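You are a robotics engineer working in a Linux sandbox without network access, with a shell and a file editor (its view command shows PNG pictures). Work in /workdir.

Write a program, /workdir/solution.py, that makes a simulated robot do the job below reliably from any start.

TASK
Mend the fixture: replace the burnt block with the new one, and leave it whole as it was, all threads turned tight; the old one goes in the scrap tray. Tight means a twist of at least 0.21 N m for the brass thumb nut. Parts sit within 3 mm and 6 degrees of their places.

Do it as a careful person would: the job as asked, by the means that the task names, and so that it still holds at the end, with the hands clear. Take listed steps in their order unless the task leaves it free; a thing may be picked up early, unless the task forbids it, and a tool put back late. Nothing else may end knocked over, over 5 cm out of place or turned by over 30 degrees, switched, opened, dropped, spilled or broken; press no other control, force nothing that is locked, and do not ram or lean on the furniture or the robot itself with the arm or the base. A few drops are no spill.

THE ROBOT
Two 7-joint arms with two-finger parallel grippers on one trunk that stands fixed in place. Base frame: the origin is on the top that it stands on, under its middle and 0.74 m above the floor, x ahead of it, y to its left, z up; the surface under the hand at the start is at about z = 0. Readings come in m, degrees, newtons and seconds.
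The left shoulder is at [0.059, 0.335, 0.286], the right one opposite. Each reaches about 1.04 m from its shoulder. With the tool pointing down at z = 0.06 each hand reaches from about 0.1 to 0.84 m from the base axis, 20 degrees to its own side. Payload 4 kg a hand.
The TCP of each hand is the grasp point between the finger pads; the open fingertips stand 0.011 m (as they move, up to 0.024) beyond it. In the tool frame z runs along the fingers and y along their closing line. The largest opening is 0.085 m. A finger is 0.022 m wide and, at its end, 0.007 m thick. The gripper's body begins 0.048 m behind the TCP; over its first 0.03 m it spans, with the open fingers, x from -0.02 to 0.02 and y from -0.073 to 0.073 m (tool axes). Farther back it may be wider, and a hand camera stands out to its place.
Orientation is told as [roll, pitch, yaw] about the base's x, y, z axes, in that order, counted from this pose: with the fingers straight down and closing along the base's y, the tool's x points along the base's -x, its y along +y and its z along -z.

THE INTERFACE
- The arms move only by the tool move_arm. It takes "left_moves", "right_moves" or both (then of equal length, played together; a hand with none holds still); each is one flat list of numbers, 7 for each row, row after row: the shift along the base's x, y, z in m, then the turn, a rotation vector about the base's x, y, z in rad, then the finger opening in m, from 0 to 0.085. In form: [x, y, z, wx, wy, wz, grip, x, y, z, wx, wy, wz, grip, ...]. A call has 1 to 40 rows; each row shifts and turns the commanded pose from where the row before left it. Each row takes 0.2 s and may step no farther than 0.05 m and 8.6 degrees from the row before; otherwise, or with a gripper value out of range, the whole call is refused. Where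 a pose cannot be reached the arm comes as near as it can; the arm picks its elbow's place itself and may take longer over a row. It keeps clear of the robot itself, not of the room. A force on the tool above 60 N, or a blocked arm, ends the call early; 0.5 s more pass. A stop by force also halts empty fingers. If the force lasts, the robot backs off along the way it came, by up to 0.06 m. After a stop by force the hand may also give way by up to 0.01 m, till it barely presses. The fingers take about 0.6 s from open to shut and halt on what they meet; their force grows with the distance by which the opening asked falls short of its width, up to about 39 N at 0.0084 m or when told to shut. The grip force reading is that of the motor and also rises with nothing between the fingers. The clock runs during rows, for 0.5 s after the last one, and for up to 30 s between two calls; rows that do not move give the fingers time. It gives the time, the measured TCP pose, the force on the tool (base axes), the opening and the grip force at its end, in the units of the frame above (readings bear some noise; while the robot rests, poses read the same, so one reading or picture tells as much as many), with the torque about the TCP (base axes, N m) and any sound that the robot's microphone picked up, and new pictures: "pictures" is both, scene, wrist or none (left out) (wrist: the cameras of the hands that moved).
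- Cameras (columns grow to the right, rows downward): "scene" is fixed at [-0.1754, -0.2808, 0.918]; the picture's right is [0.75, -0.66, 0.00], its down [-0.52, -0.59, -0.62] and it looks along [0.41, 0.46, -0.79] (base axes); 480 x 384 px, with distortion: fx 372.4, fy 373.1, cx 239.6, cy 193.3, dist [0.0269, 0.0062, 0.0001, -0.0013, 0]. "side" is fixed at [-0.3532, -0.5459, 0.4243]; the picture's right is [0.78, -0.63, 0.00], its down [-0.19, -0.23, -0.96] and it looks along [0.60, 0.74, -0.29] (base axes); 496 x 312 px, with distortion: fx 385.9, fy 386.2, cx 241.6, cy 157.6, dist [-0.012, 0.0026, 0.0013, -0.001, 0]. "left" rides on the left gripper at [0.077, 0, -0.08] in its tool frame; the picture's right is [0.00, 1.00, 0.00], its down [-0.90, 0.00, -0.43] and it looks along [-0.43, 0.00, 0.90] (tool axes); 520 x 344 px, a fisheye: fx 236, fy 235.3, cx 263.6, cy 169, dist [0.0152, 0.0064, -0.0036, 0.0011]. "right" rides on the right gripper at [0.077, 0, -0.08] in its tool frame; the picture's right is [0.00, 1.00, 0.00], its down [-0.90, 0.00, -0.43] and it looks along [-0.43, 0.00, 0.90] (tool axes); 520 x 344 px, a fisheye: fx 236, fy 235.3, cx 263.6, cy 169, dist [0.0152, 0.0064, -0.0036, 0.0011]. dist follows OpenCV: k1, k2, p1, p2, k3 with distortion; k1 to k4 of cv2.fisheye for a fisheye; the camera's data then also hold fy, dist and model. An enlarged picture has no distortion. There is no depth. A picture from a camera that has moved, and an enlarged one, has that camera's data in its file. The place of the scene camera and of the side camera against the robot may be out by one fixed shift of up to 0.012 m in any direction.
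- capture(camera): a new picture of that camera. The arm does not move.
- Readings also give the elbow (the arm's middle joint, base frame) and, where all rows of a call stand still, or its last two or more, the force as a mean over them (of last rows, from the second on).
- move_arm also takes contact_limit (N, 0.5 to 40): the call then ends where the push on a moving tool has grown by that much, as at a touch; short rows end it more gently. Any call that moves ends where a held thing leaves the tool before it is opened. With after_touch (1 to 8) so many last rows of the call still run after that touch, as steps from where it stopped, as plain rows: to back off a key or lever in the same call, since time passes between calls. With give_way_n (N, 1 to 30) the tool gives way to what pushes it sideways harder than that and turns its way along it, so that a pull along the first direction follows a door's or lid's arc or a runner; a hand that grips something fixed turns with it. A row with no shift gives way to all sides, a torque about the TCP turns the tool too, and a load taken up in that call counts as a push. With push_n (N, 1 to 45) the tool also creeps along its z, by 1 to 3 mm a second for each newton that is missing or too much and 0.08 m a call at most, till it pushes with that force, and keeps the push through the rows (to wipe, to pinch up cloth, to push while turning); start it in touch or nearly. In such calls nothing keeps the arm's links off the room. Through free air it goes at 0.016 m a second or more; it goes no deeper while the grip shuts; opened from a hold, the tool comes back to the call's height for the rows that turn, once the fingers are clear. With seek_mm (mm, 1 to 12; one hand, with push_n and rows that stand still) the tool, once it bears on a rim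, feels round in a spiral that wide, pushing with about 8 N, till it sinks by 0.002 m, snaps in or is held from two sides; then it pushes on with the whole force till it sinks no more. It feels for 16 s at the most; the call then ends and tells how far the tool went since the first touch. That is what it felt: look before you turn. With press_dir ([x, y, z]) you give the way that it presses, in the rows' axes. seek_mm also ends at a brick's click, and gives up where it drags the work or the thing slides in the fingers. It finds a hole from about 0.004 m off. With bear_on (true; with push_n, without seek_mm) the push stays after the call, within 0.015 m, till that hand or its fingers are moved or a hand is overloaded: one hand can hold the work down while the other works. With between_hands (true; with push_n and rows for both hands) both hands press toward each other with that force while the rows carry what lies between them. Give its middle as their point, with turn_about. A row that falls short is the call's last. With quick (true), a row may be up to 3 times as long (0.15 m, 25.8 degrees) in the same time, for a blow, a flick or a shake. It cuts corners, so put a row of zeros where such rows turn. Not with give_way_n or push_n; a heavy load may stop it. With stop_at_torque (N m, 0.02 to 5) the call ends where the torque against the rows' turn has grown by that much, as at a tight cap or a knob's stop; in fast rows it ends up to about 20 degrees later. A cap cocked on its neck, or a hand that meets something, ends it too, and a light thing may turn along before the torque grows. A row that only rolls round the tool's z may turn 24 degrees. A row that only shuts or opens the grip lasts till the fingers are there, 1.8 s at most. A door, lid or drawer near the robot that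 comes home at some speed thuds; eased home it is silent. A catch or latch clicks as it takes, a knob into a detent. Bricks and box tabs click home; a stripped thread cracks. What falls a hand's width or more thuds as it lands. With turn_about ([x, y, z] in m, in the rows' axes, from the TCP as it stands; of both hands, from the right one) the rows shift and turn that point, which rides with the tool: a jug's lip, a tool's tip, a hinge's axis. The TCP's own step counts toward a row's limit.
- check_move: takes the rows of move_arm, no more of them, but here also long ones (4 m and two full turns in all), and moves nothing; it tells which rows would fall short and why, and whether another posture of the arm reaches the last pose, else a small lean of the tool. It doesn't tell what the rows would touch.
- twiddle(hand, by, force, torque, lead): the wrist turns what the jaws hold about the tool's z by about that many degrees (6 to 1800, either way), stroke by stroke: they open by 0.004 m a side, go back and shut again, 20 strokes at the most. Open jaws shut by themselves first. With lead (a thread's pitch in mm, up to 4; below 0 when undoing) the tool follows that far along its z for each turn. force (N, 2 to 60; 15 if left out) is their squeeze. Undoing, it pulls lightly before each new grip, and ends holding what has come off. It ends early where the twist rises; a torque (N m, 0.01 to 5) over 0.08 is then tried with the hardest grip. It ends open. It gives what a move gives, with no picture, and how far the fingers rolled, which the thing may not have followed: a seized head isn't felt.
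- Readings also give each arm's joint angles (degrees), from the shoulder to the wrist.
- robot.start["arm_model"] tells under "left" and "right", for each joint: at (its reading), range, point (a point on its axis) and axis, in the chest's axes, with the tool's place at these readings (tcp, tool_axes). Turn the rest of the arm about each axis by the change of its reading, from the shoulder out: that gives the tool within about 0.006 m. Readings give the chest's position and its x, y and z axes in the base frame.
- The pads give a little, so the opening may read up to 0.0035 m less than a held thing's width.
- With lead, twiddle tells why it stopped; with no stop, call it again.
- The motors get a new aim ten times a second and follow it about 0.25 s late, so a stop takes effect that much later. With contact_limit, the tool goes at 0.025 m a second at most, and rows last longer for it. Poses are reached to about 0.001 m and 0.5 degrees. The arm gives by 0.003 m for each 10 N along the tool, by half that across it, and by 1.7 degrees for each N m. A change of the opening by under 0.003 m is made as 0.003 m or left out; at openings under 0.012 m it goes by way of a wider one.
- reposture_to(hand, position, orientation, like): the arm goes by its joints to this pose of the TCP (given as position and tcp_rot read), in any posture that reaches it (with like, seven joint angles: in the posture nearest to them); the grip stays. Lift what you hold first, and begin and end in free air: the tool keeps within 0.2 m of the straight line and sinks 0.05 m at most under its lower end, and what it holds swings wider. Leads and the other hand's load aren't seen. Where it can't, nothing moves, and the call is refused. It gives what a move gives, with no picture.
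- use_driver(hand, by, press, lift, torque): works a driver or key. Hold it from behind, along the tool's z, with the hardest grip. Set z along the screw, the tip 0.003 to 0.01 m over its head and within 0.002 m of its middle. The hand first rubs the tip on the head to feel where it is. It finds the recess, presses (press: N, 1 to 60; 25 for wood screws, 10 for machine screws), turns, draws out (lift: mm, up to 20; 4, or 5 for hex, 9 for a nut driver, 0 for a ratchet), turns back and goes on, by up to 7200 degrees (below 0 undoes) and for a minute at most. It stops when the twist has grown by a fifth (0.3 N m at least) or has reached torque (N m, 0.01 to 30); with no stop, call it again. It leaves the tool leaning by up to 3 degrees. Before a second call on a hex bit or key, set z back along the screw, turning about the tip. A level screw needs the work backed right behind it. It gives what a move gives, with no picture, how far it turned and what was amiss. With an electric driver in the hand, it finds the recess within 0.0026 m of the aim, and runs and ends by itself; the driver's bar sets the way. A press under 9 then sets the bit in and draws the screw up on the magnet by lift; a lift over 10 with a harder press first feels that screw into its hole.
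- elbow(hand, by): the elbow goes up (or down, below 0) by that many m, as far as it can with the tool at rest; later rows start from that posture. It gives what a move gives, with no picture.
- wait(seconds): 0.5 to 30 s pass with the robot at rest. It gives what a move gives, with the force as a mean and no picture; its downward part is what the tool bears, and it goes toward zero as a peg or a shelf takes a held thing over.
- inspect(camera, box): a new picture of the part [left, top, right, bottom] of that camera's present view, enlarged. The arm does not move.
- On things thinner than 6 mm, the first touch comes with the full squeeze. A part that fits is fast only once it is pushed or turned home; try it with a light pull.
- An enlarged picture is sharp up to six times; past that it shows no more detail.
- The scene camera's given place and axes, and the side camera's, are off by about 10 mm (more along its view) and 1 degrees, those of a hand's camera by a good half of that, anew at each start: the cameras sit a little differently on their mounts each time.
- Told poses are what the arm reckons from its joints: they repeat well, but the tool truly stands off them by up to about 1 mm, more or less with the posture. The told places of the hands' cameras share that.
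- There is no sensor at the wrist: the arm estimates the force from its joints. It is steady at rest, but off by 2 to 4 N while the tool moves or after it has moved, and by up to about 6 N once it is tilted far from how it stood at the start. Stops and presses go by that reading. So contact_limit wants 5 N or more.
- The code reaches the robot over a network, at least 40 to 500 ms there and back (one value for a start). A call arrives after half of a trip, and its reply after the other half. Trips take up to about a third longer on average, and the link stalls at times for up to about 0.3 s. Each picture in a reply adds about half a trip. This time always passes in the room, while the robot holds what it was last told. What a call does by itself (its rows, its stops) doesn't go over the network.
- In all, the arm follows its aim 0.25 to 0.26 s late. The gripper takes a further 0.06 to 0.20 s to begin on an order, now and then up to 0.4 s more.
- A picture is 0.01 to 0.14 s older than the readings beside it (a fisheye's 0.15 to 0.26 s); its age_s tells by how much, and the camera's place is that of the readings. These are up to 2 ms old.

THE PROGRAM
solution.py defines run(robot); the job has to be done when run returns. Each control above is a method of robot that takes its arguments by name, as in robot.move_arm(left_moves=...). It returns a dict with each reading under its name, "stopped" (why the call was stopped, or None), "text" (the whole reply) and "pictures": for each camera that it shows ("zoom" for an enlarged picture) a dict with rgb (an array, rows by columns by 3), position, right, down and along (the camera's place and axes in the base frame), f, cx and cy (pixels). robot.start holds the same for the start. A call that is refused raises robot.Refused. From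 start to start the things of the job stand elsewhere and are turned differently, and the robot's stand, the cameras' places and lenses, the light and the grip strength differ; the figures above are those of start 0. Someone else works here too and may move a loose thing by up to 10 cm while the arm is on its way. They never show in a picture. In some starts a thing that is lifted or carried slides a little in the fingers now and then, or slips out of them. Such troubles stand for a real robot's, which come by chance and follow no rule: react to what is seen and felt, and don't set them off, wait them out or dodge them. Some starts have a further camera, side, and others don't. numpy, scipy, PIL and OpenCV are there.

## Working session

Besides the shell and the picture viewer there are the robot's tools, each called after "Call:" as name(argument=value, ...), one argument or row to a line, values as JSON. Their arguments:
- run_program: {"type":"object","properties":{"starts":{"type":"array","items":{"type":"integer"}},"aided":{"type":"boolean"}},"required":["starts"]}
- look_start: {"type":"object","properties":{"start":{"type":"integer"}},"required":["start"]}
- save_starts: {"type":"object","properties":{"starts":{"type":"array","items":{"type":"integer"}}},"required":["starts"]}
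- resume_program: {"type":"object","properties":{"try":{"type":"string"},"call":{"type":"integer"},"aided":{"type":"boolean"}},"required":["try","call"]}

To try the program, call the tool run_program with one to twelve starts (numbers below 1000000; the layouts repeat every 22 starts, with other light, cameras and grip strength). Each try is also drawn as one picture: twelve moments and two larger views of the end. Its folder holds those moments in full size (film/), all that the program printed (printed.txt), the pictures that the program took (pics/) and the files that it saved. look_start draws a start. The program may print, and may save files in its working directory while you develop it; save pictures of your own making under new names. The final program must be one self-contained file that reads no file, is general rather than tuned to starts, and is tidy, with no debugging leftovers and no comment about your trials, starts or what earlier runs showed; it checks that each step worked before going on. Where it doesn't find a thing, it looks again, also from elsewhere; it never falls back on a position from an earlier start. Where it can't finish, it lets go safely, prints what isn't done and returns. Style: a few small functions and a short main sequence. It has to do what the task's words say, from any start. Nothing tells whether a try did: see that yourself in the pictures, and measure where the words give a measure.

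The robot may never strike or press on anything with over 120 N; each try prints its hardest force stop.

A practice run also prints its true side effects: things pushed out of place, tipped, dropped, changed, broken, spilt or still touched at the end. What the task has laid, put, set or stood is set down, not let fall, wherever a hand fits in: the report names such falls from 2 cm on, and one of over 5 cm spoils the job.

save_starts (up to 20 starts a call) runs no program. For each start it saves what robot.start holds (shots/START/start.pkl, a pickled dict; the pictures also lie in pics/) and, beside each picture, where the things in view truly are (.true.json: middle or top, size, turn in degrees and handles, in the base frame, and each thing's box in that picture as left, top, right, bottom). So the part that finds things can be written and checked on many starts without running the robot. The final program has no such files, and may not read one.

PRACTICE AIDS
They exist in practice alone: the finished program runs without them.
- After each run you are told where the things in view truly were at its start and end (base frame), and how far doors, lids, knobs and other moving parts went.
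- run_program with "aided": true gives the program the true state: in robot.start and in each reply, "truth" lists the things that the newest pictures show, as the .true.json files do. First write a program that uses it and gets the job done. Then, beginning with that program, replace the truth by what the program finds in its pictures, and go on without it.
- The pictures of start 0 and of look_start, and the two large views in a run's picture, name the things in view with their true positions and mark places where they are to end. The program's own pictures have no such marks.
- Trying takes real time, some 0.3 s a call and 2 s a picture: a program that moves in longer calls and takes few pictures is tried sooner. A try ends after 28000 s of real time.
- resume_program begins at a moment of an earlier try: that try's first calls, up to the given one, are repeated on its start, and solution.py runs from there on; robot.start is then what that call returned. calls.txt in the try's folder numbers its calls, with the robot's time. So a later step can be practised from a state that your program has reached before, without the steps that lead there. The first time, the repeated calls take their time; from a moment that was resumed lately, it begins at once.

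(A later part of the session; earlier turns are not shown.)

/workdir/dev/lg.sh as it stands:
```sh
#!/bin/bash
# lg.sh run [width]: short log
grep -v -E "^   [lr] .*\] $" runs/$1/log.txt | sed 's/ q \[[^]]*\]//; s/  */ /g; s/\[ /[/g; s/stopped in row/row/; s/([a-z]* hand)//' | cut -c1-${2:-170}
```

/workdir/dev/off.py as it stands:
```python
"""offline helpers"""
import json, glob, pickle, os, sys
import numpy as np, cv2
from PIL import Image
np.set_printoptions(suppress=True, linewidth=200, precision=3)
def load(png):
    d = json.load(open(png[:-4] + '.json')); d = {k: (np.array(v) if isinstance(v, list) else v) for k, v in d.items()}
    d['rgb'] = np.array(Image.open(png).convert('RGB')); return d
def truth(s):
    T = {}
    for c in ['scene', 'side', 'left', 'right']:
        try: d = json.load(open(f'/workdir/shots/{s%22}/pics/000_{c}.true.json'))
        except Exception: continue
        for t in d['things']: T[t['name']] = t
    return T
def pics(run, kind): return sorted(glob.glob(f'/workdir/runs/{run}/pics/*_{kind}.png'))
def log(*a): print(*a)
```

```bash
cd /workdir; sed -n 222,246p dev/p4.py; cat dev/dbg.py; cat dev/drop2.py
```

```text
    def door(self, arm, toward):
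        """The pose by which the arm passes between its home and the work: on that side, if there is room, else on the inner one."""
        bearing = arm.bearing(toward)
        direct, inner = (arm.facing(np.sign(side) * np.clip(abs(bearing), 0.8, 1.2), 0.22, 0.28) for side in (bearing, arm.sense))
        return direct if self.bench.room(placed(frame(direct), hand_points(OPEN))) > -1 else inner

    def travel(self, arm, goal, gap=None):
        """Takes the hand to the goal, or as far above it as is clear, by the lowest and shortest of some arcs."""
        if arm is not self.arm:
            self.retire()
            arm.reposture(arm.home)
            arm.reposture(self.door(arm, frame(goal)))
            self.arm = arm
        arm.gap, share, bench = min(gap or arm.gap, OPEN), np.linspace(0, 1, 70)[:, None], self.bench
        bench.update()
        load = [placed(part.local, part.solid * [1.1, 1.1, 1]) for part in bench.parts if part.on is arm]
        points = np.vstack([hand_points(arm.gap, 0) * [0.94, 0.94, 1], *load])
        bows = grid([0, 0.04, -0.05, 0.09, 0.15, 0.22], [0, 0.07, -0.07], [0, 0.06, 0.12, 0.2], [0], [0], [0])
        paths = []
        for turned, tilted in ((share, 1), ((2 * share - 0.5).clip(0, 1), (abs(4 * share - 2) - 1).clip(0))):  # It may straighten to turn.
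            ways = arm.aim + share * (goal - arm.aim) + np.sin(np.pi * share) ** 0.7 * bows[:, None]
            bearing = np.unwrap(np.arctan2(*(ways[..., :2] - arm.shoulder[:2]).T[::-1]).T)[..., None]
            ways[..., 3:] = arm.aim[3:] + turned * (goal - arm.aim)[3:]
            ways[..., 3:5] *= tilted


# ---- debug wrappers (dev only) ----
import pickle, time, functools, warnings
warnings.filterwarnings('ignore', message='Gimbal')
np.set_printoptions(suppress=True, linewidth=200)
_f = open('log.txt', 'w')
def log(*a): print(*a, file=_f, flush=True)
TRUTH, STATE = {}, dict(tag='', part=None, job=None, t=0)
NAMES = {'nest plate': 'blue nest plate', 'spacer': 'black spacer', 'thumb nut': 'brass thumb nut'}
RISE = {'fixture base': 0.019, 'new block': 0.003, 'burnt block': 0.003, 'nest plate': 0.002, 'press bar': -0.013, 'thumb nut': -0.0027}
def note_truth(reply):
    seen = {}
    for t in reply.get('truth', []) or []:
        if 'drawer' not in t['name'] and 'centre' in t: seen.setdefault(t['name'], []).append(t)
    TRUTH.update(seen)
def show(part, at=None):
    at = part.frame if at is None else at
    c = (at @ [0, 0, RISE.get(part.name, 0), 1])[:3]; ts = TRUTH.get(NAMES.get(part.name, part.name), []); out = ''
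    if ts:
        t = min(ts, key=lambda t: np.linalg.norm(c - t['centre']))
        out = f"e {((t['centre'] - c) * 1000).round(1)}" + ('' if part.round else f" yaw {(t['yaw'] - np.degrees(pose_of(at)[5]) + 90) % 180 - 90:.1f}") + f" tilt {t.get('tilt')}"
    return f"{part.name} {(c * 1000).round().astype(int)} lean {np.degrees(lean(at)):.0f} {out}"
class Spy:
    def __init__(s, robot): s.r = robot; s.start = robot.start; s.Refused = robot.Refused
    def __getattr__(s, name):
        def call(**k):
            try: reply = getattr(s.r, name)(**k)
            except s.r.Refused as e: log('REFUSED', name, str(e)[:300]); raise
            note_truth(reply); STATE['n'] = STATE.get('n', 0) + 1
            side = k.get('hand') or ('left' if 'left_moves' in k else 'right' if 'right_moves' in k else None)
            if side:
                get = lambda n: np.array(reply[side + '_' + n]); STATE['t'] = reply['time']
                extra = [l for l in reply['text'].split('\n') if not l.startswith(('left_', 'right_', 'chest', 'time', 'stop')) and 'joints allow' not in l]
                log('  ', side[0], STATE['n'], reply['time'], (get('position') * 1000).round(1), get('tcp_rot'), 'F', get('force'), 'T', get('wrist_torque')[2], 'o', round(float(get('opening')) * 1000, 1), get('gripper_force'),
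                    'q', get('joint angles').round().astype(int), *([f'!{name}'] if name == 'twiddle' else ['!seek'] if 'seek_mm' in k else []), (reply['stopped'] or '').split('; the comm')[0].replace('the force on the tool changed by as much as was asked', 'CONTACT'), *[e[:300] for e in extra])
                if 'left the tool' in (reply['stopped'] or ''): print('DROP', STATE['part'].name, STATE['tag'], get('position'))
            return reply
        return call
def wrap_method(cls, name, before=None, after=None):
    inner = getattr(cls, name)
    @functools.wraps(inner)
    def outer(*a, **k):
        old = STATE['tag']
        if before: before(*a, **k)
        try: out = inner(*a, **k)
        except Trouble as t:
            if not getattr(t, 'told', 0): t.told = 1; log('TROUBLE', t, '|', show(STATE['part']) if STATE['part'] else ''); STATE.setdefault('troubles', []).append(str(t))
            raise
        finally: STATE['tag'] = old
        if after: after(out, *a, **k)
        return out
    setattr(cls, name, outer)
def tagged(name, which=0):
    def before(job, *a, **k):
        STATE['tag'] = name; STATE['job'] = job
        if which is not None: STATE['part'] = a[which]
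        if name in ('bring', 'undo', 'tighten', 'find', 'drag'): log('==', name, a[0].name, STATE['t'])
    return before
def kept(view, arm, points=None):
    part = STATE['part']
    if part is None or not hasattr(view, 'picture'): return
    job = STATE['job']
    with open('kept.pkl', 'ab') as f:
        pickle.dump(dict(tag=STATE['tag'], name=part.name, at=part.frame, mount=arm.mount, colour=arm.bench_colour, hand=arm.frame, truth=dict(TRUTH), zoom=points is not None, side=arm.side,
                         parts=[(p.name, p.frame, p is part, p.on is job.base) for p in job.bench.parts], fixed=job.bench.fixed.astype(np.float16) if STATE['tag'] == 'find' and points is None else None,
                         picture={k: v for k, v in view.picture.items() if k != 'rgb'}, png=cv2.imencode('.png', view.picture['rgb'])[1]), f)
wrap_method(Arm, 'look', after=kept)
wrap_method(Part, 'fit', after=lambda out, part, views, at, *a, **k: STATE['tag'] not in ('calibrate', 'refit') and log('fit', STATE['tag'], len(views), show(part, out[1]), 'by', ((out[1] - at)[:3, 3] * 1000).round(1), 'seen', round(out[0], 2)))
wrap_method(Part, 'refit', lambda *a, **k: STATE.update(tag='refit'), lambda out, part, views, at, *a, **k: log('refit', STATE['tag'], len(views), *a[1:], show(part, out[1]), 'by', ((out[1] - at)[:3, 3] * 1000).round(1), 'seen', round(out[0], 2)))
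wrap_method(Bench, 'search', after=lambda out, bench, views, part, *a: log('search', show(part, out[1]), round(float(out[0]), 2)))
wrap_method(Job, 'survey', tagged('survey', None), lambda out, job: log('main', job.main.side))
wrap_method(Job, 'calibrate', tagged('calibrate'), lambda out, job, thing, arm: log('calib', arm.side, show(thing), (pose_of(arm.mount) * 1000).round(1)))
wrap_method(Job, 'keep_room', after=lambda out, job: log('kept', [(w, p.mean(0).round(2)) for w, p in job.bench.kept]))
wrap_method(Job, 'plan', after=lambda out, job, part, goals, on=None: log('plan', len(goals), *([out[0].side, 'from', pose_of(part.frame @ out[1]).round(2), 'to', pose_of(out[2] @ out[1]).round(2)] if out else ['none'])))
wrap_method(Job, 'travel')
for n in ('bring', 'undo', 'tighten', 'locate', 'drag'): wrap_method(Job, n, tagged(n))
wrap_method(Job, 'find', tagged('find'), lambda out, job, part: log('FOUND', show(part)))
for n in ('pick', 'put'): wrap_method(Job, n, tagged(n, 1))
_run = run
def run(robot):
    try: _run(Spy(robot))
    except Exception as e:
        import traceback; log(traceback.format_exc()); print('CRASH', repr(e)[:150], [(f.name, f.lineno) for f in traceback.extract_tb(e.__traceback__) if f.name != 'outer'][-3:])
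    print('t', STATE['t'], 'troubles', len(STATE.get('troubles', [])), sorted({t[:32] for t in STATE.get('troubles', [])})[:5])

# ---- forced drops (dev only) ----
CHANCE = {'thumb nut': 1, 'spacer': 1, 'press bar': 0.0, 'new block': 0, 'fixture base': 0}
_get = Spy.__getattr__
def _getattr(s, name):
    call = _get(s, name)
    if name != 'move_arm': return call
    def move(**k):
        key = [n for n in k if n.endswith('_moves')][0]; rows = np.reshape(k[key], (-1, 7))
        if not STATE.get('armed') or STATE['tag'] not in ('put', 'pick') or STATE['part'].on not in STATE['job'].arms: return call(**k)
        if STATE['rng'].random() > (0.45 if len(rows) > 3 and 'contact_limit' not in k else 0.15): return call(**k)
        STATE['armed'] = 0; gap = rows[0, 6]; rows = np.vstack([rows, [[0] * 6 + [gap]] * 3])[:int(STATE['rng'].integers(1, len(rows) + 1)) + 3].copy(); rows[-3:, 6] = min(gap + 0.022, 0.085)
        if 'contact_limit' in k: rows[-3:, :6] = 0
        call(**{key: rows.ravel().tolist()}); reply = dict(call(**{key: [0.0] * 6 + [gap]})); reply['stopped'] = 'the held thing left the tool'
        log('FORCED', STATE['part'].name, np.round(reply[key[:-5] + 'position'], 3)); STATE['dropped'] = 1
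        return reply
    return move
Spy.__getattr__ = _getattr
_insist = Job.insist
def insist(job, step, part, *where):
    if step.__name__ == 'tighten': return
    rng = STATE.setdefault('rng', np.random.default_rng(int(job.robot.start['pictures']['scene']['rgb'].sum()) + SEED))
    STATE.update(armed=step.__name__ == 'bring' and rng.random() < CHANCE[part.name], dropped=0, first=None); n = len(STATE.setdefault('troubles', [])); t = STATE['t']
    try: _insist(job, step, part, *where); out = 'ok'
    except Trouble as e:
        out = 'FAIL'; job.let_go()
        if part.on in job.arms: part.note(part.frame)
    if STATE['dropped'] or len(STATE['troubles']) > n: log('OUT', out, part.name, 'back' if where else 'off', 'drop' * STATE['dropped'], round(STATE['t'] - t), '|', STATE['first'], '|', [x.replace(part.name, '')[:24] for x in STATE['troubles'][n + STATE['dropped']:]][:5], 'END', show(part)[len(part.name):])
    if out == 'FAIL': raise Trouble('stop')
Job.insist = insist
def _first(out, job, part):
    if not STATE.get('first'): STATE['first'] = show(part)[len(part.name):]
wrap_method(Job, 'find', after=_first)
SEED = 4

def _run(robot):
    job = Job(robot); back = lambda part: job.insist(job.bring, part, part.seat @ part.turns, job.base); off = lambda part: job.insist(job.bring, part)
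    try:
        job.survey(); job.insist(job.calibrate, job.base, job.main); job.keep_room()
        a, b = job.nuts
        off(a); back(a); off(a); off(b); off(job.bar); off(job.spacers[1]); back(job.spacers[1]); back(job.bar); back(b); back(a)
        job.retire()
    except (Trouble, robot.Refused) as trouble:
        job.let_go(); print('stop', trouble)
```

```bash
cd /workdir; for r in runs/032_*; do echo $r; grep ^OUT $r/log.txt | cut -c1-200; done; ls runs/032_start130
```

```text
runs/032_start130
OUT ok thumb nut off drop 264 |  [218  -5   8] lean 0 e [0.6 1.6 0. ] tilt 0 | [] END  [276 201   8] lean 0 e [0.2 1.7 0. ] tilt 0
OUT ok thumb nut back drop 205 |  [221 262  13] lean 90 e [0.1 1.  0. ] tilt 90 | [] END  [138   3 140] lean 0 e [0.  1.9 0. ] tilt 0
OUT ok thumb nut off drop 373 |  [284  59   8] lean 180 e [-0.6  0.9  0. ] tilt 180 | ['the  does not rest where'] END  [304 270   8] lean 0 e [0.7 0.8 0. ] tilt 0
OUT ok thumb nut off drop 404 |  [ 41 153   8] lean 180 e [-0.6  1.1  0. ] tilt 180 | ['the  does not rest where'] END  [257 321   8] lean 0 e [-0.   0.8  0. ] tilt 0
OUT ok spacer off drop 376 |  [249  87  10] lean 90 e [-0.   1.4 -1. ] tilt 90 | ['the  is not to be seen', 'the  is not to be seen', 'the  is not to be seen', 'the  does not rest where'] END  [ 310 -
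OUT ok spacer back drop 89 |  [ 310 -414   15] lean 0 e [0.2 1.4 0. ] tilt 180 | [] END  [184 146 100] lean 0 e [-0.2  0.8  0. ] tilt 180
OUT FAIL thumb nut back drop 1236 |  [319 124  14] lean 79 e [ 0.6  1.4 -0.7] tilt 79 | ['there is no way to move ', 'there is no way to move ', 'there is no way to move ', 'there is no way to move ',
runs/032_start131
OUT FAIL thumb nut off drop 1591 |  [322  67  60] lean 180 e [-0.7  0.2  0. ] tilt 180 | ['there is no way to move ', 'there is no way to move ', 'there is no way to move ', 'there is no way to move '
runs/032_start132
OUT ok thumb nut off drop 549 |  [191 112  13] lean 90 e [0.8 0.  0. ] tilt 90 | ['the  does not rest where', 'the  does not rest where'] END  [275  10   8] lean 0 e [0.1 1.2 0. ] tilt 0
OUT ok thumb nut back drop 700 |  [318  34   8] lean 180 e [1.4 0.3 0. ] tilt 180 | ['the  did not go down', 'the  is not to be seen', 'the  is not to be seen', 'the  does not rest where', 'the  does 
OUT ok thumb nut off drop 263 |  [155 114   8] lean 180 e [1.7 0.9 0. ] tilt 180 | ['the  does not rest where'] END  [286  64   8] lean 0 e [0.7 0.5 0. ] tilt 0
OUT ok thumb nut off drop 278 |  [334 170   8] lean 0 e [0.5 0.6 0. ] tilt 0 | [] END  [291  -8   8] lean 0 e [1.5 0.5 0. ] tilt 0
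OUT ok spacer off drop 207 |  [334 173  10] lean 90 e [ 0.6  0.3 -1. ] tilt 90 | ['the fingers met somethin', 'the fingers met somethin', 'the fingers met somethin'] END  [199  -3  15] lean 0 e [1.2 0
OUT ok spacer back drop 100 |  [223  84  15] lean 0 e [1.1 1.1 0. ] tilt 180 | [] END  [249 318 100] lean 0 e [ 0.8 -0.   0. ] tilt 180
OUT FAIL thumb nut back drop 1103 |  [306 234  14] lean 154 e [ 1.6  0.1 -6.1] tilt 0 | ['there is no way to move ', 'there is no way to move ', 'there is no way to move ', 'there is no way to move ',
runs/032_start134
OUT ok thumb nut off drop 264 |  [290 553   8] lean 0 e [0.3 0.6 0. ] tilt 0 | [] END  [310 780   8] lean 0 e [-0.8  0.1  0. ] tilt 0
OUT ok thumb nut back drop 106 |  [212 657   8] lean 0 e [-0.4  0.7  0. ] tilt 0 | [] END  [166 497 140] lean 0 e [-0.5  0.5  0. ] tilt 0
OUT ok thumb nut off drop 191 |  [226 639  13] lean 90 e [-0.5  0.4  0. ] tilt 90 | [] END  [192 758   8] lean 0 e [-0.4  0.3  0. ] tilt 0
OUT ok thumb nut off drop 412 |  [111 753   8] lean 180 e [-0.1  0.1  0. ] tilt 180 | ['the fingers missed the '] END  [ 37 798   8] lean 0 e [-0.8 -0.1  0. ] tilt 0
OUT ok spacer off drop 91 |  [137 645 101] lean 0 e [-1.   0.8 -0.9] tilt 0 | [] END  [135 763  15] lean 0 e [-1.   0.4  0. ] tilt 0
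OUT ok spacer back drop 405 |  [ 19 780  10] lean 90 e [-0.6  0.3 -1. ] tilt 90 | ['the  is not to be seen', 'the  is not to be seen', 'the  is not to be seen', 'the  is not to be seen'] END  [137 646
OUT ok thumb nut back drop 109 |  [151 793   8] lean 0 e [-1.   0.5  0. ] tilt 0 | [] END  [137 645 140] lean 0 e [0.4 0.1 0. ] tilt 0
OUT ok thumb nut back drop 97 |  [192 757   8] lean 0 e [-0.3 -0.2  0. ] tilt 0 | [] END  [166 498 140] lean 0 e [-0.2  0.3  0. ] tilt 0
runs/032_start137
OUT FAIL thumb nut off drop 1509 |  [367  68   8] lean 0 e [-1.3 -0.3  0. ] tilt 0 | ['there is no way to move ', 'there is no way to move ', 'there is no way to move ', 'there is no way to move ', 't
runs/032_start138
OUT ok thumb nut off drop 809 |  [ 273 -215   14] lean 93 e [-0.3 -0.5 -1.4] tilt 90 | ['the  is not to be seen', 'the arm was stopped on i', 'the  does not rest where', 'the  does not rest where'] EN
OUT ok thumb nut off drop 293 |  [277 203  20] lean 151 e [ -1.4  -0.1 -12.1] tilt 0 | ['the  has been moved', 'there is no way to move '] END  [252 270   8] lean 0 e [-0.4  1.   0. ] tilt 0
OUT ok thumb nut off drop 264 |  [203  96 133] lean 0 e [0.1 0.1 0. ] tilt 0 | [] END  [205 222   8] lean 0 e [-0.7  0.8  0. ] tilt 0
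OUT FAIL spacer off drop 1128 |  [103 -29  15] lean 0 e [-0.5  0.6  0. ] tilt 180 | ['there is no way to move ', 'there is no way to move ', 'there is no way to move ', 'there is no way to move ', 'th
runs/032_start139
OUT ok thumb nut off drop 442 |  [ 339 -120    8] lean 180 e [ 0.9 -0.7  0. ] tilt 180 | ['the  does not rest where'] END  [ 306 -166    8] lean 0 e [0.3 1.1 0. ] tilt 0
OUT FAIL thumb nut back drop 1374 |  [ 194 -378   27] lean 68 e [236.2 192.2 -18.5] tilt 180 | ['the  is not to be seen', 'the  is not to be seen', 'the  is not to be seen', 'the  is not to be seen', 
runs/032_start141
OUT ok thumb nut off drop 437 |  [326 -32   8] lean 180 e [ 0.5 -0.8  0. ] tilt 180 | ['the  does not rest where'] END  [ 310 -113    8] lean 0 e [-0.2 -0.3  0. ] tilt 0
OUT ok thumb nut back drop 252 |  [326  23  13] lean 90 e [-0.1 -0.4  0. ] tilt 90 | ['the fingers met somethin', 'the fingers met somethin'] END  [162  44 140] lean 0 e [-0.2 -0.7  0. ] tilt 0
OUT ok thumb nut off drop 284 |  [ 57 149   8] lean 0 e [-0.1 -0.   0. ] tilt 0 | [] END  [ 30 150   8] lean 0 e [ 0.2 -0.2  0. ] tilt 0
OUT ok spacer off drop 91 |  [297 314  15] lean 0 e [-0.2 -0.2  0. ] tilt 0 | [] END  [ 310 -112   15] lean 0 e [-0.1 -0.2  0. ] tilt 0
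OUT ok spacer back drop 181 |  [280  -8  10] lean 90 e [ 0.1 -0.6 -1. ] tilt 90 | [] END  [139 193 100] lean 180 e [-0.2 -1.5  0. ] tilt 180
OUT ok thumb nut back drop 212 |  [101 -35   8] lean 180 e [ 0.5 -0.6  0. ] tilt 180 | [] END  [162  43 140] lean 0 e [ 0.1 -0.1  0. ] tilt 0
runs/032_start142
OUT FAIL thumb nut off drop 1299 |  [257   1   8] lean 180 e [-0.3 -0.2  0. ] tilt 180 | ['there is no way to move ', 'there is no way to move ', 'there is no way to move ', 'there is no way to move '
runs/032_start144
OUT ok thumb nut off drop 263 |  [292 -24   8] lean 0 e [0.8 0.1 0. ] tilt 0 | [] END  [275 -42   8] lean 0 e [-0.1 -0.   0. ] tilt 0
OUT ok thumb nut back drop 65 |  [182  40 141] lean 0 e [ 0.4 -0.3 -1.1] tilt 0 | [] END  [182  40 141] lean 0 e [ 0.4 -0.3 -1.1] tilt 0
OUT ok thumb nut off drop 114 |  [182  81 133] lean 0 e [ 0.7 -0.1  0. ] tilt 0 | [] END  [275 -42   8] lean 0 e [-0.3  0.   0. ] tilt 0
OUT FAIL thumb nut off drop 1388 |  [287  65   8] lean 0 e [0.7 0.2 0. ] tilt 0 | ['there is no way to move ', 'there is no way to move ', 'there is no way to move ', 'there is no way to move ', 'ther
runs/032_start147
OUT ok thumb nut off drop 432 |  [291  28  19] lean 152 e [  0.3  -1.5 -11.3] tilt 0 | ['the  did not go down'] END  [123 -60   8] lean 0 e [ 0.3 -0.6  0. ] tilt 0
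OUT ok thumb nut back drop 264 |  [145 -29   8] lean 180 e [-0.4 -1.2  0. ] tilt 180 | ['the  does not rest where', 'there is no clear way'] END  [225  87 140] lean 0 e [-0.7 -0.1  0. ] tilt 0
OUT ok thumb nut off drop 323 |  [226   1  20] lean 152 e [ -1.4  -1.7 -11.7] tilt 0 | ['the fingers missed the ', 'the  has been moved', 'the  has been moved', 'the  is not where it was'] END  [274  
OUT ok thumb nut off drop 308 |  [ 28 131   8] lean 0 e [-0.2 -1.1  0. ] tilt 0 | [] END  [ 30 150   8] lean 0 e [ 0.5 -1.5  0. ] tilt 0
OUT ok spacer off drop 406 |  [236 214  10] lean 90 e [-0.  -0.5 -1. ] tilt 90 | ['the  is not to be seen', 'the  is not to be seen', 'the  is not to be seen', 'the  does not rest where'] END  [135 -4
OUT ok spacer back drop 250 |  [111  89  10] lean 90 e [ 0.4 -0.9 -1. ] tilt 90 | [] END  [125 201 100] lean 0 e [ 0.3 -1.3  0. ] tilt 0
OUT ok thumb nut back drop 117 |  [167 174 133] lean 0 e [ 0.8 -0.3  0. ] tilt 0 | [] END  [125 201 140] lean 0 e [ 0.  -1.1  0. ] tilt 0
OUT ok thumb nut back drop 116 |  [253 119  60] lean 0 e [ 0.4 -0.8  0. ] tilt 0 | [] END  [224  88 140] lean 0 e [ 0.2 -1.   0. ] tilt 0
runs/032_start150
OUT ok thumb nut off drop 373 |  [ 92 543 141] lean 0 e [ 1.1 -1.5 -0.8] tilt 0 | ['the arm was stopped on i'] END  [309 781   8] lean 0 e [ 0.9 -1.3  0. ] tilt 0
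OUT ok thumb nut back drop 120 |  [307 794   8] lean 0 e [ 0.8 -1.5  0. ] tilt 0 | [] END  [ 92 542 140] lean 0 e [ 1.4 -1.2  0. ] tilt 0
OUT ok thumb nut off drop 588 |  [313 620  19] lean 155 e [  1.6  -1.3 -10.7] tilt 0 | ['there is no way to move ', 'there is no way to move ', 'the fingers met somethin', 'the fingers missed the ', '
OUT ok spacer off drop 116 |  [311 589  15] lean 0 e [ 0.5 -1.7  0. ] tilt 0 | [] END  [292 553  15] lean 0 e [-0.2 -1.3  0. ] tilt 0
OUT ok spacer back drop 179 |  [285 562  15] lean 0 e [ 0.5 -2.1  0. ] tilt 0 | ['the fingers missed the '] END  [208 638 100] lean 0 e [ 0.9 -2.2  0. ] tilt 0
OUT FAIL thumb nut back drop 1436 |  [252 852  13] lean 90 e [ 0.8 -2.1  0. ] tilt 90 | ['there is no way to move ', 'there is no way to move ', 'there is no way to move ', 'there is no way to move ',
calls.txt
film
film.png
kept.pkl
log.txt
pics
printed.txt
solution.py
```

```bash
cd /workdir; for r in 130 132 141 134 147; do echo $r; grep -E "^FORCED" runs/032_start$r/log.txt | cut -c1-100 | tr '\n' ';'; echo; done; cat runs/032_start141/printed.txt; dev/lg.sh 032_start137 | grep -A40 -m1 FORCED | cut -c1-150
```

```text
130
FORCED thumb nut [0.245 0.016 0.146];FORCED thumb nut [0.252 0.18  0.178];FORCED thumb nut [0.275 0.101 0.097];FORCED thumb nut [0.152 0.118 0.186];FORCED spacer [0.195 0.112 0.19 ];FORCED spacer [ 0.311 -0.415  0.133];FORCED thumb nut [0.223 0.238 0.238];
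132
FORCED thumb nut [0.177 0.166 0.186];FORCED thumb nut [0.273 0.164 0.242];FORCED thumb nut [0.183 0.16  0.186];FORCED thumb nut [0.293 0.132 0.099];FORCED spacer [0.283 0.193 0.118];FORCED spacer [0.224 0.085 0.127];FORCED thumb nut [0.248 0.314 0.197];
141
FORCED thumb nut [0.226 0.017 0.184];FORCED thumb nut [0.162 0.044 0.219];FORCED thumb nut [0.029 0.15  0.099];FORCED spacer [0.292 0.308 0.101];FORCED spacer [0.236 0.02  0.116];FORCED thumb nut [0.152 0.095 0.243];
134
FORCED thumb nut [0.212 0.512 0.193];FORCED thumb nut [0.214 0.655 0.198];FORCED thumb nut [0.205 0.745 0.093];FORCED thumb nut [0.135 0.78  0.082];FORCED spacer [0.137 0.645 0.15 ];FORCED spacer [0.137 0.645 0.192];FORCED thumb nut [0.164 0.778 0.107];FORCED thumb nut [0.192 0.758 0.04 ];
147
FORCED thumb nut [0.293 0.027 0.036];FORCED thumb nut [ 0.202 -0.079  0.169];FORCED thumb nut [0.207 0.058 0.186];FORCED thumb nut [0.029 0.132 0.04 ];FORCED spacer [0.22  0.185 0.134];FORCED spacer [0.127 0.155 0.19 ];FORCED thumb nut [0.124 0.201 0.197];FORCED thumb nut [0.224 0.088 0.223];
t 1681.5 troubles 9 ['the arm was stopped on its way', 'the fingers met something', 'the thumb nut does not rest wher']
FORCED thumb nut [0.241 0.007 0.192]
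TROUBLE the arm was stopped on its way | thumb nut [241 7 173] lean 0 e [20.7 106.3 -40.2] tilt 0
== bring thumb nut 261.5
== find thumb nut 261.5
search thumb nut [368 68 8] lean 0 e [-1.5 0.5 0. ] tilt 0 0.45
search thumb nut [365 69 13] lean 90 e [0.9 -0.7 -5. ] tilt 0 0.5
search thumb nut [367 66 13] lean 90 e [-1.4 1.7 -5. ] tilt 0 0.5
search thumb nut [370 70 8] lean 180 e [-4. -2. 0.] tilt 0 0.44
search thumb nut [265 88 150] lean 0 e [-3. 25.5 -17. ] tilt 0 0.22
search thumb nut [368 68 8] lean 0 e [-1.5 0.5 0. ] tilt 0 0.77
search thumb nut [367 69 13] lean 90 e [-0.9 -1.4 -5. ] tilt 0 0.85
search thumb nut [366 66 13] lean 90 e [0.4 2.4 -5. ] tilt 0 0.86
search thumb nut [370 68 8] lean 180 e [-4. 0.5 0. ] tilt 0 0.76
search thumb nut [330 88 150] lean 0 e [-68. 25.5 -17. ] tilt 0 0.05
refit find 3 thumb nut [367 68 8] lean 0 e [-1.3 -0.3 0. ] tilt 0 by [-0.2 0.8 0. ] seen 0.87
refit find 3 thumb nut [371 68 13] lean 90 e [-5.4 0.3 -5. ] tilt 0 by [3.7 0.5 0. ] seen 0.53
refit find 3 thumb nut [363 68 13] lean 90 e [3.2 0.1 -5. ] tilt 0 by [-2. 0.6 0. ] seen 0.48
refit find 3 thumb nut [369 67 8] lean 180 e [-3.1 0.6 0. ] tilt 0 by [-0.9 -0.1 0. ] seen 0.61
refit find 3 thumb nut [336 87 150] lean 0 e [-73.6 25.9 -17. ] tilt 0 by [5.6 -0.4 0. ] seen 0.06
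fit find 3 thumb nut [224 -31 140] lean 0 e [38.2 144.2 -7. ] tilt 0 by [0. 0. 0.] seen 0.0
FOUND thumb nut [367 68 8] lean 0 e [-1.3 -0.3 0. ] tilt 0
plan 570 none
plan 1594 none
plan 248 none
plan 1616 none
plan 248 none
plan 1616 none
plan 366 none
plan 1594 none
== drag thumb nut 312.9
TROUBLE there is no way to move the thumb nut | thumb nut [367 68 8] lean 0 e [-1.3 -0.3 0. ] tilt 0
== bring thumb nut 324.0
== find thumb nut 324.0
search thumb nut [368 68 8] lean 0 e [-1.5 0.5 0. ] tilt 0 0.81
search thumb nut [367 69 13] lean 90 e [-0.9 -1.4 -5. ] tilt 0 0.9
search thumb nut [366 66 13] lean 90 e [0.4 2.4 -5. ] tilt 0 0.9
search thumb nut [368 68 8] lean 180 e [-1.5 0.5 0. ] tilt 0 0.79
search thumb nut [188 12 150] lean 0 e [74.5 100.5 -17. ] tilt 0 0.12
search thumb nut [368 68 8] lean 0 e [-1.5 0.5 0. ] tilt 0 0.74
search thumb nut [367 69 13] lean 90 e [-0.9 -1.4 -5. ] tilt 0 0.82
search thumb nut [366 66 13] lean 90 e [0.4 2.4 -5. ] tilt 0 0.83
```

View /workdir/runs/032_start137/film.png

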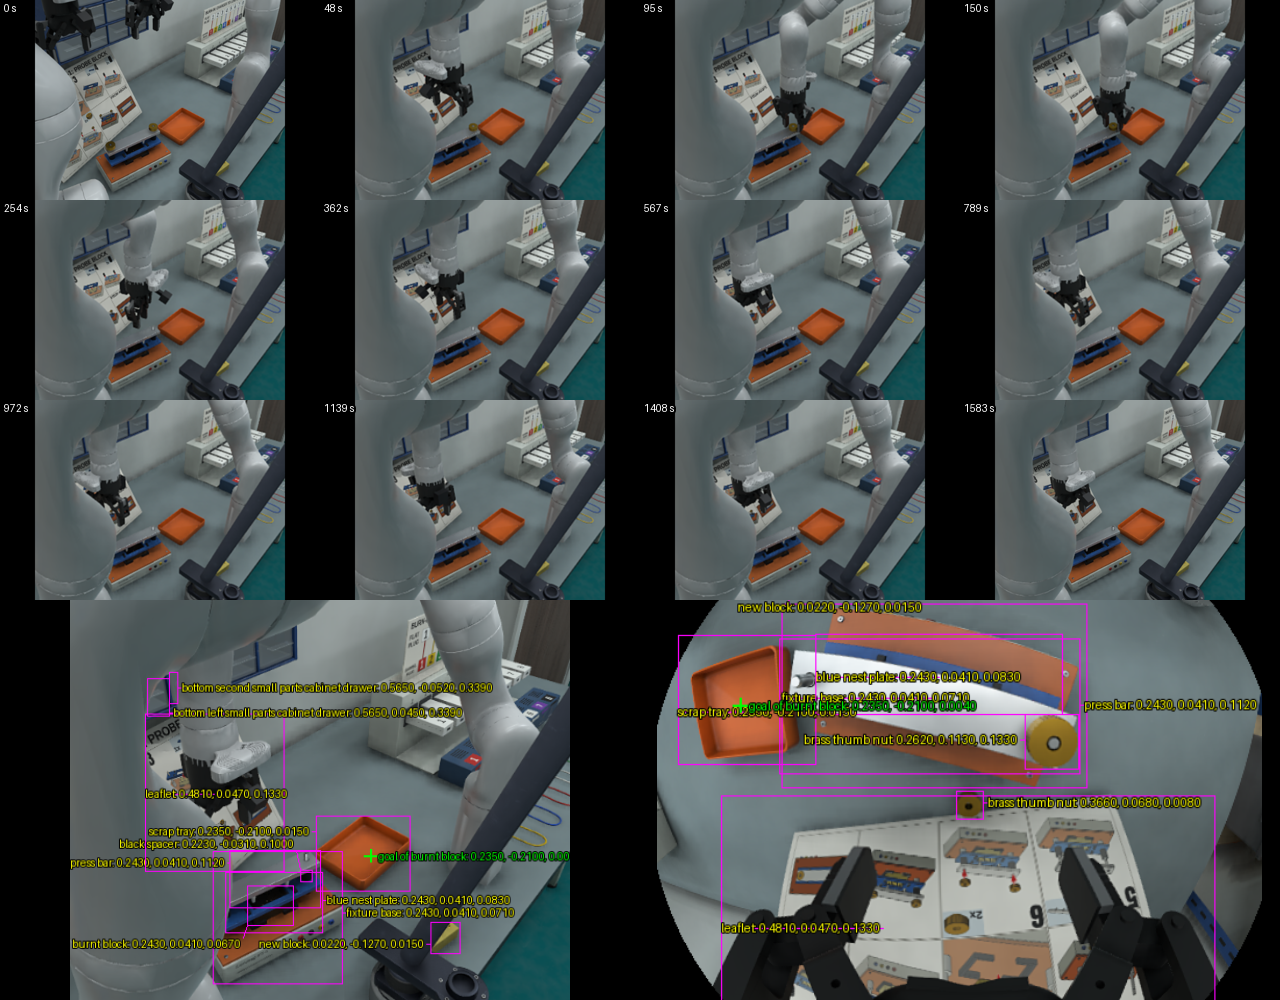

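```bash
cd /workdir; cat dev/dm.sh; cat dev/dropmock.py; cat dev/mock.py; cat dev/ld.py; python3 - <<'E'
import json,glob
for s in range(22):
    seen={}
    for f in glob.glob(f'shots/{s}/pics/*.true.json'):
        j=json.load(open(f))
        for t in (j if isinstance(j,list) else j.get('things',[])):
            seen[t['name']]=t
    t=seen.get('leaflet'); b=seen.get('fixture base')
    print(s, {k:v for k,v in t.items() if k not in('name','box')} if t else None, b and b['centre'])
E
```

```text
#!/bin/bash
cd /workdir; rm -f /tmp/dm*.txt; timeout 575 python3 dev/dropmock.py "$@" 2>&1 | sed 's/thumb nut//; s/the arm was stopped /stop/g; s/there is no clear wa/noclear/g; s/there is no way to m/noway/g; s/cpu [0-9]*//' | cut -c1-130
"""Planner-only test: drops parts at random places and lies, counts the steps to recover."""
import sys; sys.argv, ARGS = sys.argv[:1], sys.argv[1:]
exec(open('/workdir/dev/mock.py').read().split("def one(run)")[0])
NAMESEL, N, SEED = ARGS[1].split(','), int(ARGS[2]), int(ARGS[3]) if len(ARGS) > 3 else 0
class Stop(Exception): pass
def one(run):
    start=int(run.split('start')[1]); r=Robot(run,start); T=truth(start); rng=np.random.default_rng(start+SEED)
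    job=Job(r); r.job=job; job.survey(); look=Arm.look
    for part,name in ((job.tray,'scrap tray'),(job.base,'fixture base'),(job.new,'new block')):
        t=T[name]; c=t.get('centre',t.get('top')); part.note(shift(c[0],c[1],yaw=np.radians(t['yaw']))@part.lies[0])
    for a in job.arms: a.calibrated=True
    Job.locate=lambda *a:True; Arm.look=lambda s,points=None: None
    def find(self,part):
        if part.lost and STATE['troubles'][-1:] and 'no way' in STATE['troubles'][-1]:
            if not STATE.pop('dragged',0): STATE['troubles']+=['']; raise Stop()
        part.lost=0
    Job.find=find
    drag=Job.drag
    def drag2(self,part):
        t=STATE['t'],r.st['time']; drag(self,part)
        if r.st['time']>t[1]: self.bench.update(part,0.0025); w=r.pushed; part.note(shift(*w*0.8)@part.frame); STATE['dragged']=1; log('DRAG',w.round(3)); r.events.append('drag')
    Job.drag=drag2
    job.travel(job.main,job.upright(job.main,job.base.frame@shift(z=0.19),0),OPEN); job.keep_room(); job.insist(job.stage,job.new)
    steps=[(p,) for p in [*job.nuts,job.bar,*job.spacers,job.plate]]+[(job.burnt,tray_places(job.burnt),job.tray)]+[(p,p.seat@p.turns,job.base) for p in [job.new,job.plate,*job.spacers,job.bar,*job.nuts]]
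    out=[]
    for part,*where in steps:
        snap=lambda:[(p,p.on,p.local.copy()) for p in job.bench.parts]
        def restore(s):
            for p,on,l in s: p.on,p.local,p.lost=on,l,0
        a=part.frame; s0=snap(); job.insist(job.bring,part,*where); b=part.frame; s1=snap()
        for _ in range(N*any(n in part.name for n in NAMESEL)):
            restore(s0); job.bench.update(part,0); lie=int(rng.integers(len(part.lies)))
            for _ in range(200):
                u=rng.random(); xy=a[:2,3]*u+b[:2,3]*(1-u)+rng.normal(0,0.04,2); F=shift(*xy,yaw=rng.uniform(0,6.28))@part.lies[lie]
                if job.bench.heights[job.bench.cover(placed(F,part.corners),0.002)].max()==0: break
            else: continue
            part.note(F); LOG.clear(); t=time.time(); STATE['troubles']=[]; r.events.clear()
            gap=ndimage.distance_transform_edt(job.bench.heights==0)[job.bench.cover(placed(F,part.corners))].min()*2.5
            try: job.insist(job.bring,part,*where); res='ok'
            except (Trouble,Stop) as e: res='FAIL '+str(e)[:24]
            n=sum(l.startswith('== bring') for l in LOG)
            out.append((part.name,lie,res,n,f"{start} {part.name} {'back' if where else 'off'} lie {lie} at {xy.round(3)} yaw {pose_of(F@inv(part.lies[lie]))[5]:.2f} gap {gap:.0f} n {n} {res} cpu {time.time()-t:.0f} {[x[:20] for x in STATE['troubles'][:2]]} {r.events[:4]}"))
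            if res!='ok' or n>3 or r.events: open(f'/tmp/dm{start}_{len(out)}.txt','w').write(out[-1][-1]+'\n'+'\n'.join(LOG))
            if part.on in job.arms or res!='ok': job.arm.reposture(job.door(job.arm,job.base.frame))
        restore(s1)
    return out
if __name__=='__main__':
    runs=[os.path.basename(d) for a in ARGS[0].split(',') for d in sorted(glob.glob('/workdir/runs/'+a))]; res=[]
    with Pool(2,maxtasksperchild=1) as p:
        for o in p.imap(one,runs):
            res+=o
            for x in o:
                if x[2]!='ok' or x[3]>4 or not x[-1].endswith('[]'): print(x[-1],flush=True)
    for key in sorted({x[:2] for x in res}): print(key,''.join(str(min(x[3],9)) if x[2]=='ok' else 'F' for x in res if x[:2]==key))
import sys,re,time,types; sys.path.insert(0,'/workdir/dev')
from off import *
from multiprocessing import Pool
LOG=[]
os.chdir('/tmp')
for f in ('p0','p1','p2','p3','p4','dbg'): exec(compile(open(f'/workdir/dev/{f}.py').read(),f,'exec'))
def log(*a): LOG.append(' '.join(map(str,a)))
Arm.look=Arm.look.__wrapped__; Part.fit=lambda p,views,at,*a,**k:(1,at)
HP=hand_points(0.085,0)
class Robot:
    class Refused(Exception): pass
    def __init__(s,run,start):
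        s.start=pickle.load(open(f'/workdir/shots/{start%22}/start.pkl','rb')); s.st=dict(s.start); s.run=run; s.job=None
        from kin import Kin
        s.kin={h:Kin(s.start,h) for h in ('left','right')}; s.q={h:np.radians(s.start[h+'_joint angles']) for h in s.kin}; s.events=[]; s.dev=[0]; s.front=0.382 if start%22 in (6,12,18) else 0.432
    def reply(s,side,text=''):
        s.st[side+'_joint angles']=np.degrees(s.q[side]); s.st['text']='chest axes'+text; return dict(s.st)
    def check(s,side,q):
        k=s.kin[side]; P=k.fk(q)[2]; e,w=P[3],P[5]; out=[]
        over=(q<k.lim[:,0])|(q>k.lim[:,1])
        if over.any(): out.append(f'LIMIT{over.argmax()+1}')
        line=np.vstack([np.linspace(P[1],e,12),np.linspace(e,w,12)])
        if ((abs(line[:,1])<0.025)&(line[:,0]<0.005)).any(): out.append('MAST')
        if ((line[:,0]>s.front-0.05)&(line[:,2]>0.25)&(line[:,2]<0.65)).any(): out.append('CAB')
        if line[12:,2].min()<0.15 or e[2]<0.33: out.append('LOW')
        if (norm(line[:,:2]-FEET[1 if side=='left' else 0],axis=1)<0.11).any(): out.append('COL')
        return out
    def move_arm(s,**k):
        side='left' if 'left_moves' in k else 'right'; rows=np.reshape(k[side+'_moves'],(-1,7)); assert len(rows)<=40
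        if 'push_n' in k: s.pushed=rows[:,:3].sum(0)
        assert (norm(rows[:,:3],axis=1)<=0.05).all() and (norm(rows[:,3:6],axis=1)<=0.15).all(), rows
        R=Rotation.from_euler('xyz',s.st[side+'_tcp_rot'],degrees=True); p=np.array(s.st[side+'_position']); text=''; K=s.kin[side]
        for r in rows:
            R1,p1=Rotation.from_rotvec(r[3:6])*R,p+r[:3]
            q=K.step(s.q[side],p1,R1.as_matrix()@np.diag([-1.,1,-1]),2) if r[:6].any() else s.q[side]
            bad=s.check(side,q) if s.job.main else []
            H=np.eye(4); H[:3,:3]=R1.as_matrix(); H[:3,3]=p1; pts=placed(H,HP); d=norm(pts[:,:2]-FEET[1 if side=='left' else 0],axis=1)
            if ((d<0.060)&(pts[:,2]>0.225)).any(): bad.append('SHO')
            for part in s.job.bench.parts:
                if part.on in s.job.arms and part.on.side==side and norm(placed(H@part.local,part.solid)[:,None,:2]-FEET,axis=2).min()<0.06 and p1[2]>0.08: s.events.append('LOAD'); log('EVENT LOAD',p1.round(3))
            if bad:
                s.events.append(bad[0]); log('EVENT',bad,side,p1.round(3),R1.as_euler('xyz',degrees=True).round(),np.degrees(q).round()); text='out of reach'; break
            R,p,s.q[side]=R1,p1,q
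        s.st[side+'_position']=p; s.st[side+'_tcp_rot']=R.as_euler('xyz',degrees=True); s.st['time']+=0.2*len(rows)+0.8
        s.st[side+'_opening']=rows[-1,6]+0.008
        return s.reply(side,text)
    def reposture_to(s,hand,position,orientation,like):
        q0,p0=s.q[hand],np.array(s.st[hand+'_position'])
        s.q[hand]=s.kin[hand].step(np.radians(like),np.array(position),Rotation.from_euler('xyz',orientation,degrees=True).as_matrix()@np.diag([-1.,1,-1]))
        if norm(p0-position)<0.002 and s.job.main:
            d=s.kin[hand].fk((q0+s.q[hand])/2)[0]-p0; s.dev.append(norm(d)); log('recentre',np.degrees(q0).round(),(d*1000).round(1))
            if norm(d)>0.015: s.events.append('DEV'); log('EVENT DEV')
        s.st[hand+'_position']=np.array(position); s.st[hand+'_tcp_rot']=orientation; s.st['time']+=5; return s.reply(hand)
    def twiddle(s,hand,**k): return dict(s.reply(hand),stopped='rose to the torque')
    def capture(s,camera): return {'pictures':{camera:load(pics(s.run,camera)[1 if s.run<'013' else 1])}}
def one(run):
    start=int(run.split('start')[1]); LOG.clear(); r=Robot(run,start); T=truth(start); t0=time.time(); errs=[]
    init=Job.__init__
    def init2(self,robot): init(self,robot); r.job=self
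    def calibrate(self,thing,arm):
        end=0.7*thing.corners[:,0].max()
        for x,z,wrist in ((0, 0.19, 0), (0, 0.19, 2.1), (-end, 0.16, 1), (end, 0.16, -1), (0, 0.19, -2.1)):
            self.travel(arm, self.upright(arm, shift(z=z) @ thing.frame @ shift(x), wrist, 0.01), OPEN)
        arm.calibrated=True
        if thing is not self.base: return True
        for part,name in ((self.tray,'scrap tray'),(self.base,'fixture base'),(self.new,'new block')):
            t=T[name]; c=t.get('centre',t.get('top')); errs.append(f"{norm(part.frame[:2,3]-c[:2])*1000:.0f}/{(np.degrees(pose_of(part.frame)[5])-t['yaw']+90)%180-90:.0f}")
            part.note(shift(c[0],c[1],yaw=np.radians(t['yaw']))@part.lies[0])
        errs.append([round(np.degrees(np.ptp(self.sweep(n)[:,5]))) for n in self.nuts]); return True
    look=Arm.look
    Job.__init__=init2; Job.calibrate=calibrate; Job.locate=lambda *a:True
    Arm.look=lambda s,points=None: look(s) if points is None else types.SimpleNamespace(fit=lambda p,at,*a,**k:(at,1))
    import io,contextlib,traceback
    out=io.StringIO()
    with contextlib.redirect_stdout(out):
        try: globals()['run'](r)
        except Exception as e: print(repr(e)[:100],[(f.name,f.lineno) for f in traceback.extract_tb(e.__traceback__)][-3:])
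    b=r.job.bench; b.update(); im=np.dstack([np.clip(b.heights/0.15,0,1)*255,b.bare*120,(b.heights>0)*90]).astype(np.uint8)[::-1,::-1][20:260,20:620]; Image.fromarray(im).save(f'/tmp/mock{start:02d}.png')
    open(f'/tmp/mock{start}.txt','w').write('\n'.join(LOG))
    plans=[l.split() for l in LOG if l.startswith('plan')]
    tilts=[round(np.degrees(max(abs(float(v)) for v in re.findall(r'-?\d+\.\d*',l)[3:5]+re.findall(r'-?\d+\.\d*',l)[9:11]))) if 'from' in l else '-' for l in LOG if l.startswith('plan')]
    return f"{start} {''.join(l[2][0] for l in plans)} {[t for t in tilts if t]} {errs} {r.events[:5]} rc {len(r.dev)} {max(r.dev)*1000:.0f} {[l for l in LOG if l.startswith('main')][0][:7]} {out.getvalue().strip()} cpu {time.time()-t0:.0f}"
if __name__=='__main__':
    runs=[os.path.basename(d) for a in sys.argv[1:] for d in sorted(glob.glob('/workdir/runs/'+a))]
    with Pool(2,maxtasksperchild=1) as p:
        for o in p.imap(one,runs): print(o)
import sys,types; sys.path.insert(0,'/workdir/dev')
from kp import *
np.set_printoptions(suppress=True, linewidth=200, precision=3)
for f in ('p0','p1','p2','p3','p4'): exec(compile(open(f'/workdir/dev/{f}.py').read(),f,'exec'))
def view(k):
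    p=dict(k['picture']); p['rgb']=rgb(k); return View(p,types.SimpleNamespace(mount=k['mount'],bench_colour=k['colour']))
JOBPARTS=None
def parts():
    r=types.SimpleNamespace(start=pickle.load(open('/workdir/shots/0/start.pkl','rb'))); j=Job(r)
    return {p.name:p for p in [j.tray,j.base,j.new,*j.riders]}
PART=parts()
NAMES = {'nest plate': 'blue nest plate', 'spacer': 'black spacer', 'thumb nut': 'brass thumb nut'}
RISE = {'fixture base': 0.019, 'new block': 0.003, 'burnt block': 0.003, 'nest plate': 0.002, 'press bar': -0.013, 'thumb nut': -0.0027}
def drawn(v,part,at,cls=False):
    im=(np.dstack([v.classes[part.colour].clip(0,1)*255]*3) if cls else v.picture['rgb']).astype(np.uint8).copy(); e=v.edges(part,at,0.001); m=abs(v.misfit(e,at))<0.0007
    for p,c,g in zip(v.project(placed(at,e[0])),e[3],m): cv2.circle(im,tuple(int(x) for x in p),3,(0,255,0) if c>.6 and g else (255,0,0) if c>.6 else (0,128,255),-1)
    return im
0 None [0.221, 0.25, 0.071]
1 None [0.212, -0.045, 0.071]
2 None [0.151, 0.572, 0.071]
3 None [0.186, 0.592, 0.071]
4 None [0.201, 0.577, 0.071]
5 None [0.243, 0.041, 0.071]
6 None [0.187, 0.057, 0.071]
7 None [0.255, 0.046, 0.071]
8 None [0.234, -0.033, 0.071]
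9 None [0.151, 0.117, 0.071]
10 None [0.202, -0.086, 0.071]
11 None [0.192, -0.123, 0.071]
12 None [0.196, 0.114, 0.071]
13 None [0.219, 0.119, 0.071]
14 None [0.252, 0.059, 0.071]
15 {'centre': [0.452, 0.077, 0.133], 'size': [0.42, 0.193, 0.265], 'yaw': -94.0, 'tilt': 0, 'foot_top_z': [0.0, 0.265]} [0.175, 0.144, 0.071]
16 {'centre': [0.497, 0.03, 0.133], 'size': [0.42, 0.193, 0.265], 'yaw': -93.0, 'tilt': 0, 'foot_top_z': [0.0, 0.265]} [0.156, 0.146, 0.071]
17 None [0.216, 0.128, 0.071]
18 None [0.151, 0.589, 0.071]
19 None [0.167, 0.029, 0.071]
20 None [0.161, 0.076, 0.071]
21 None [0.273, 0.135, 0.071]
```

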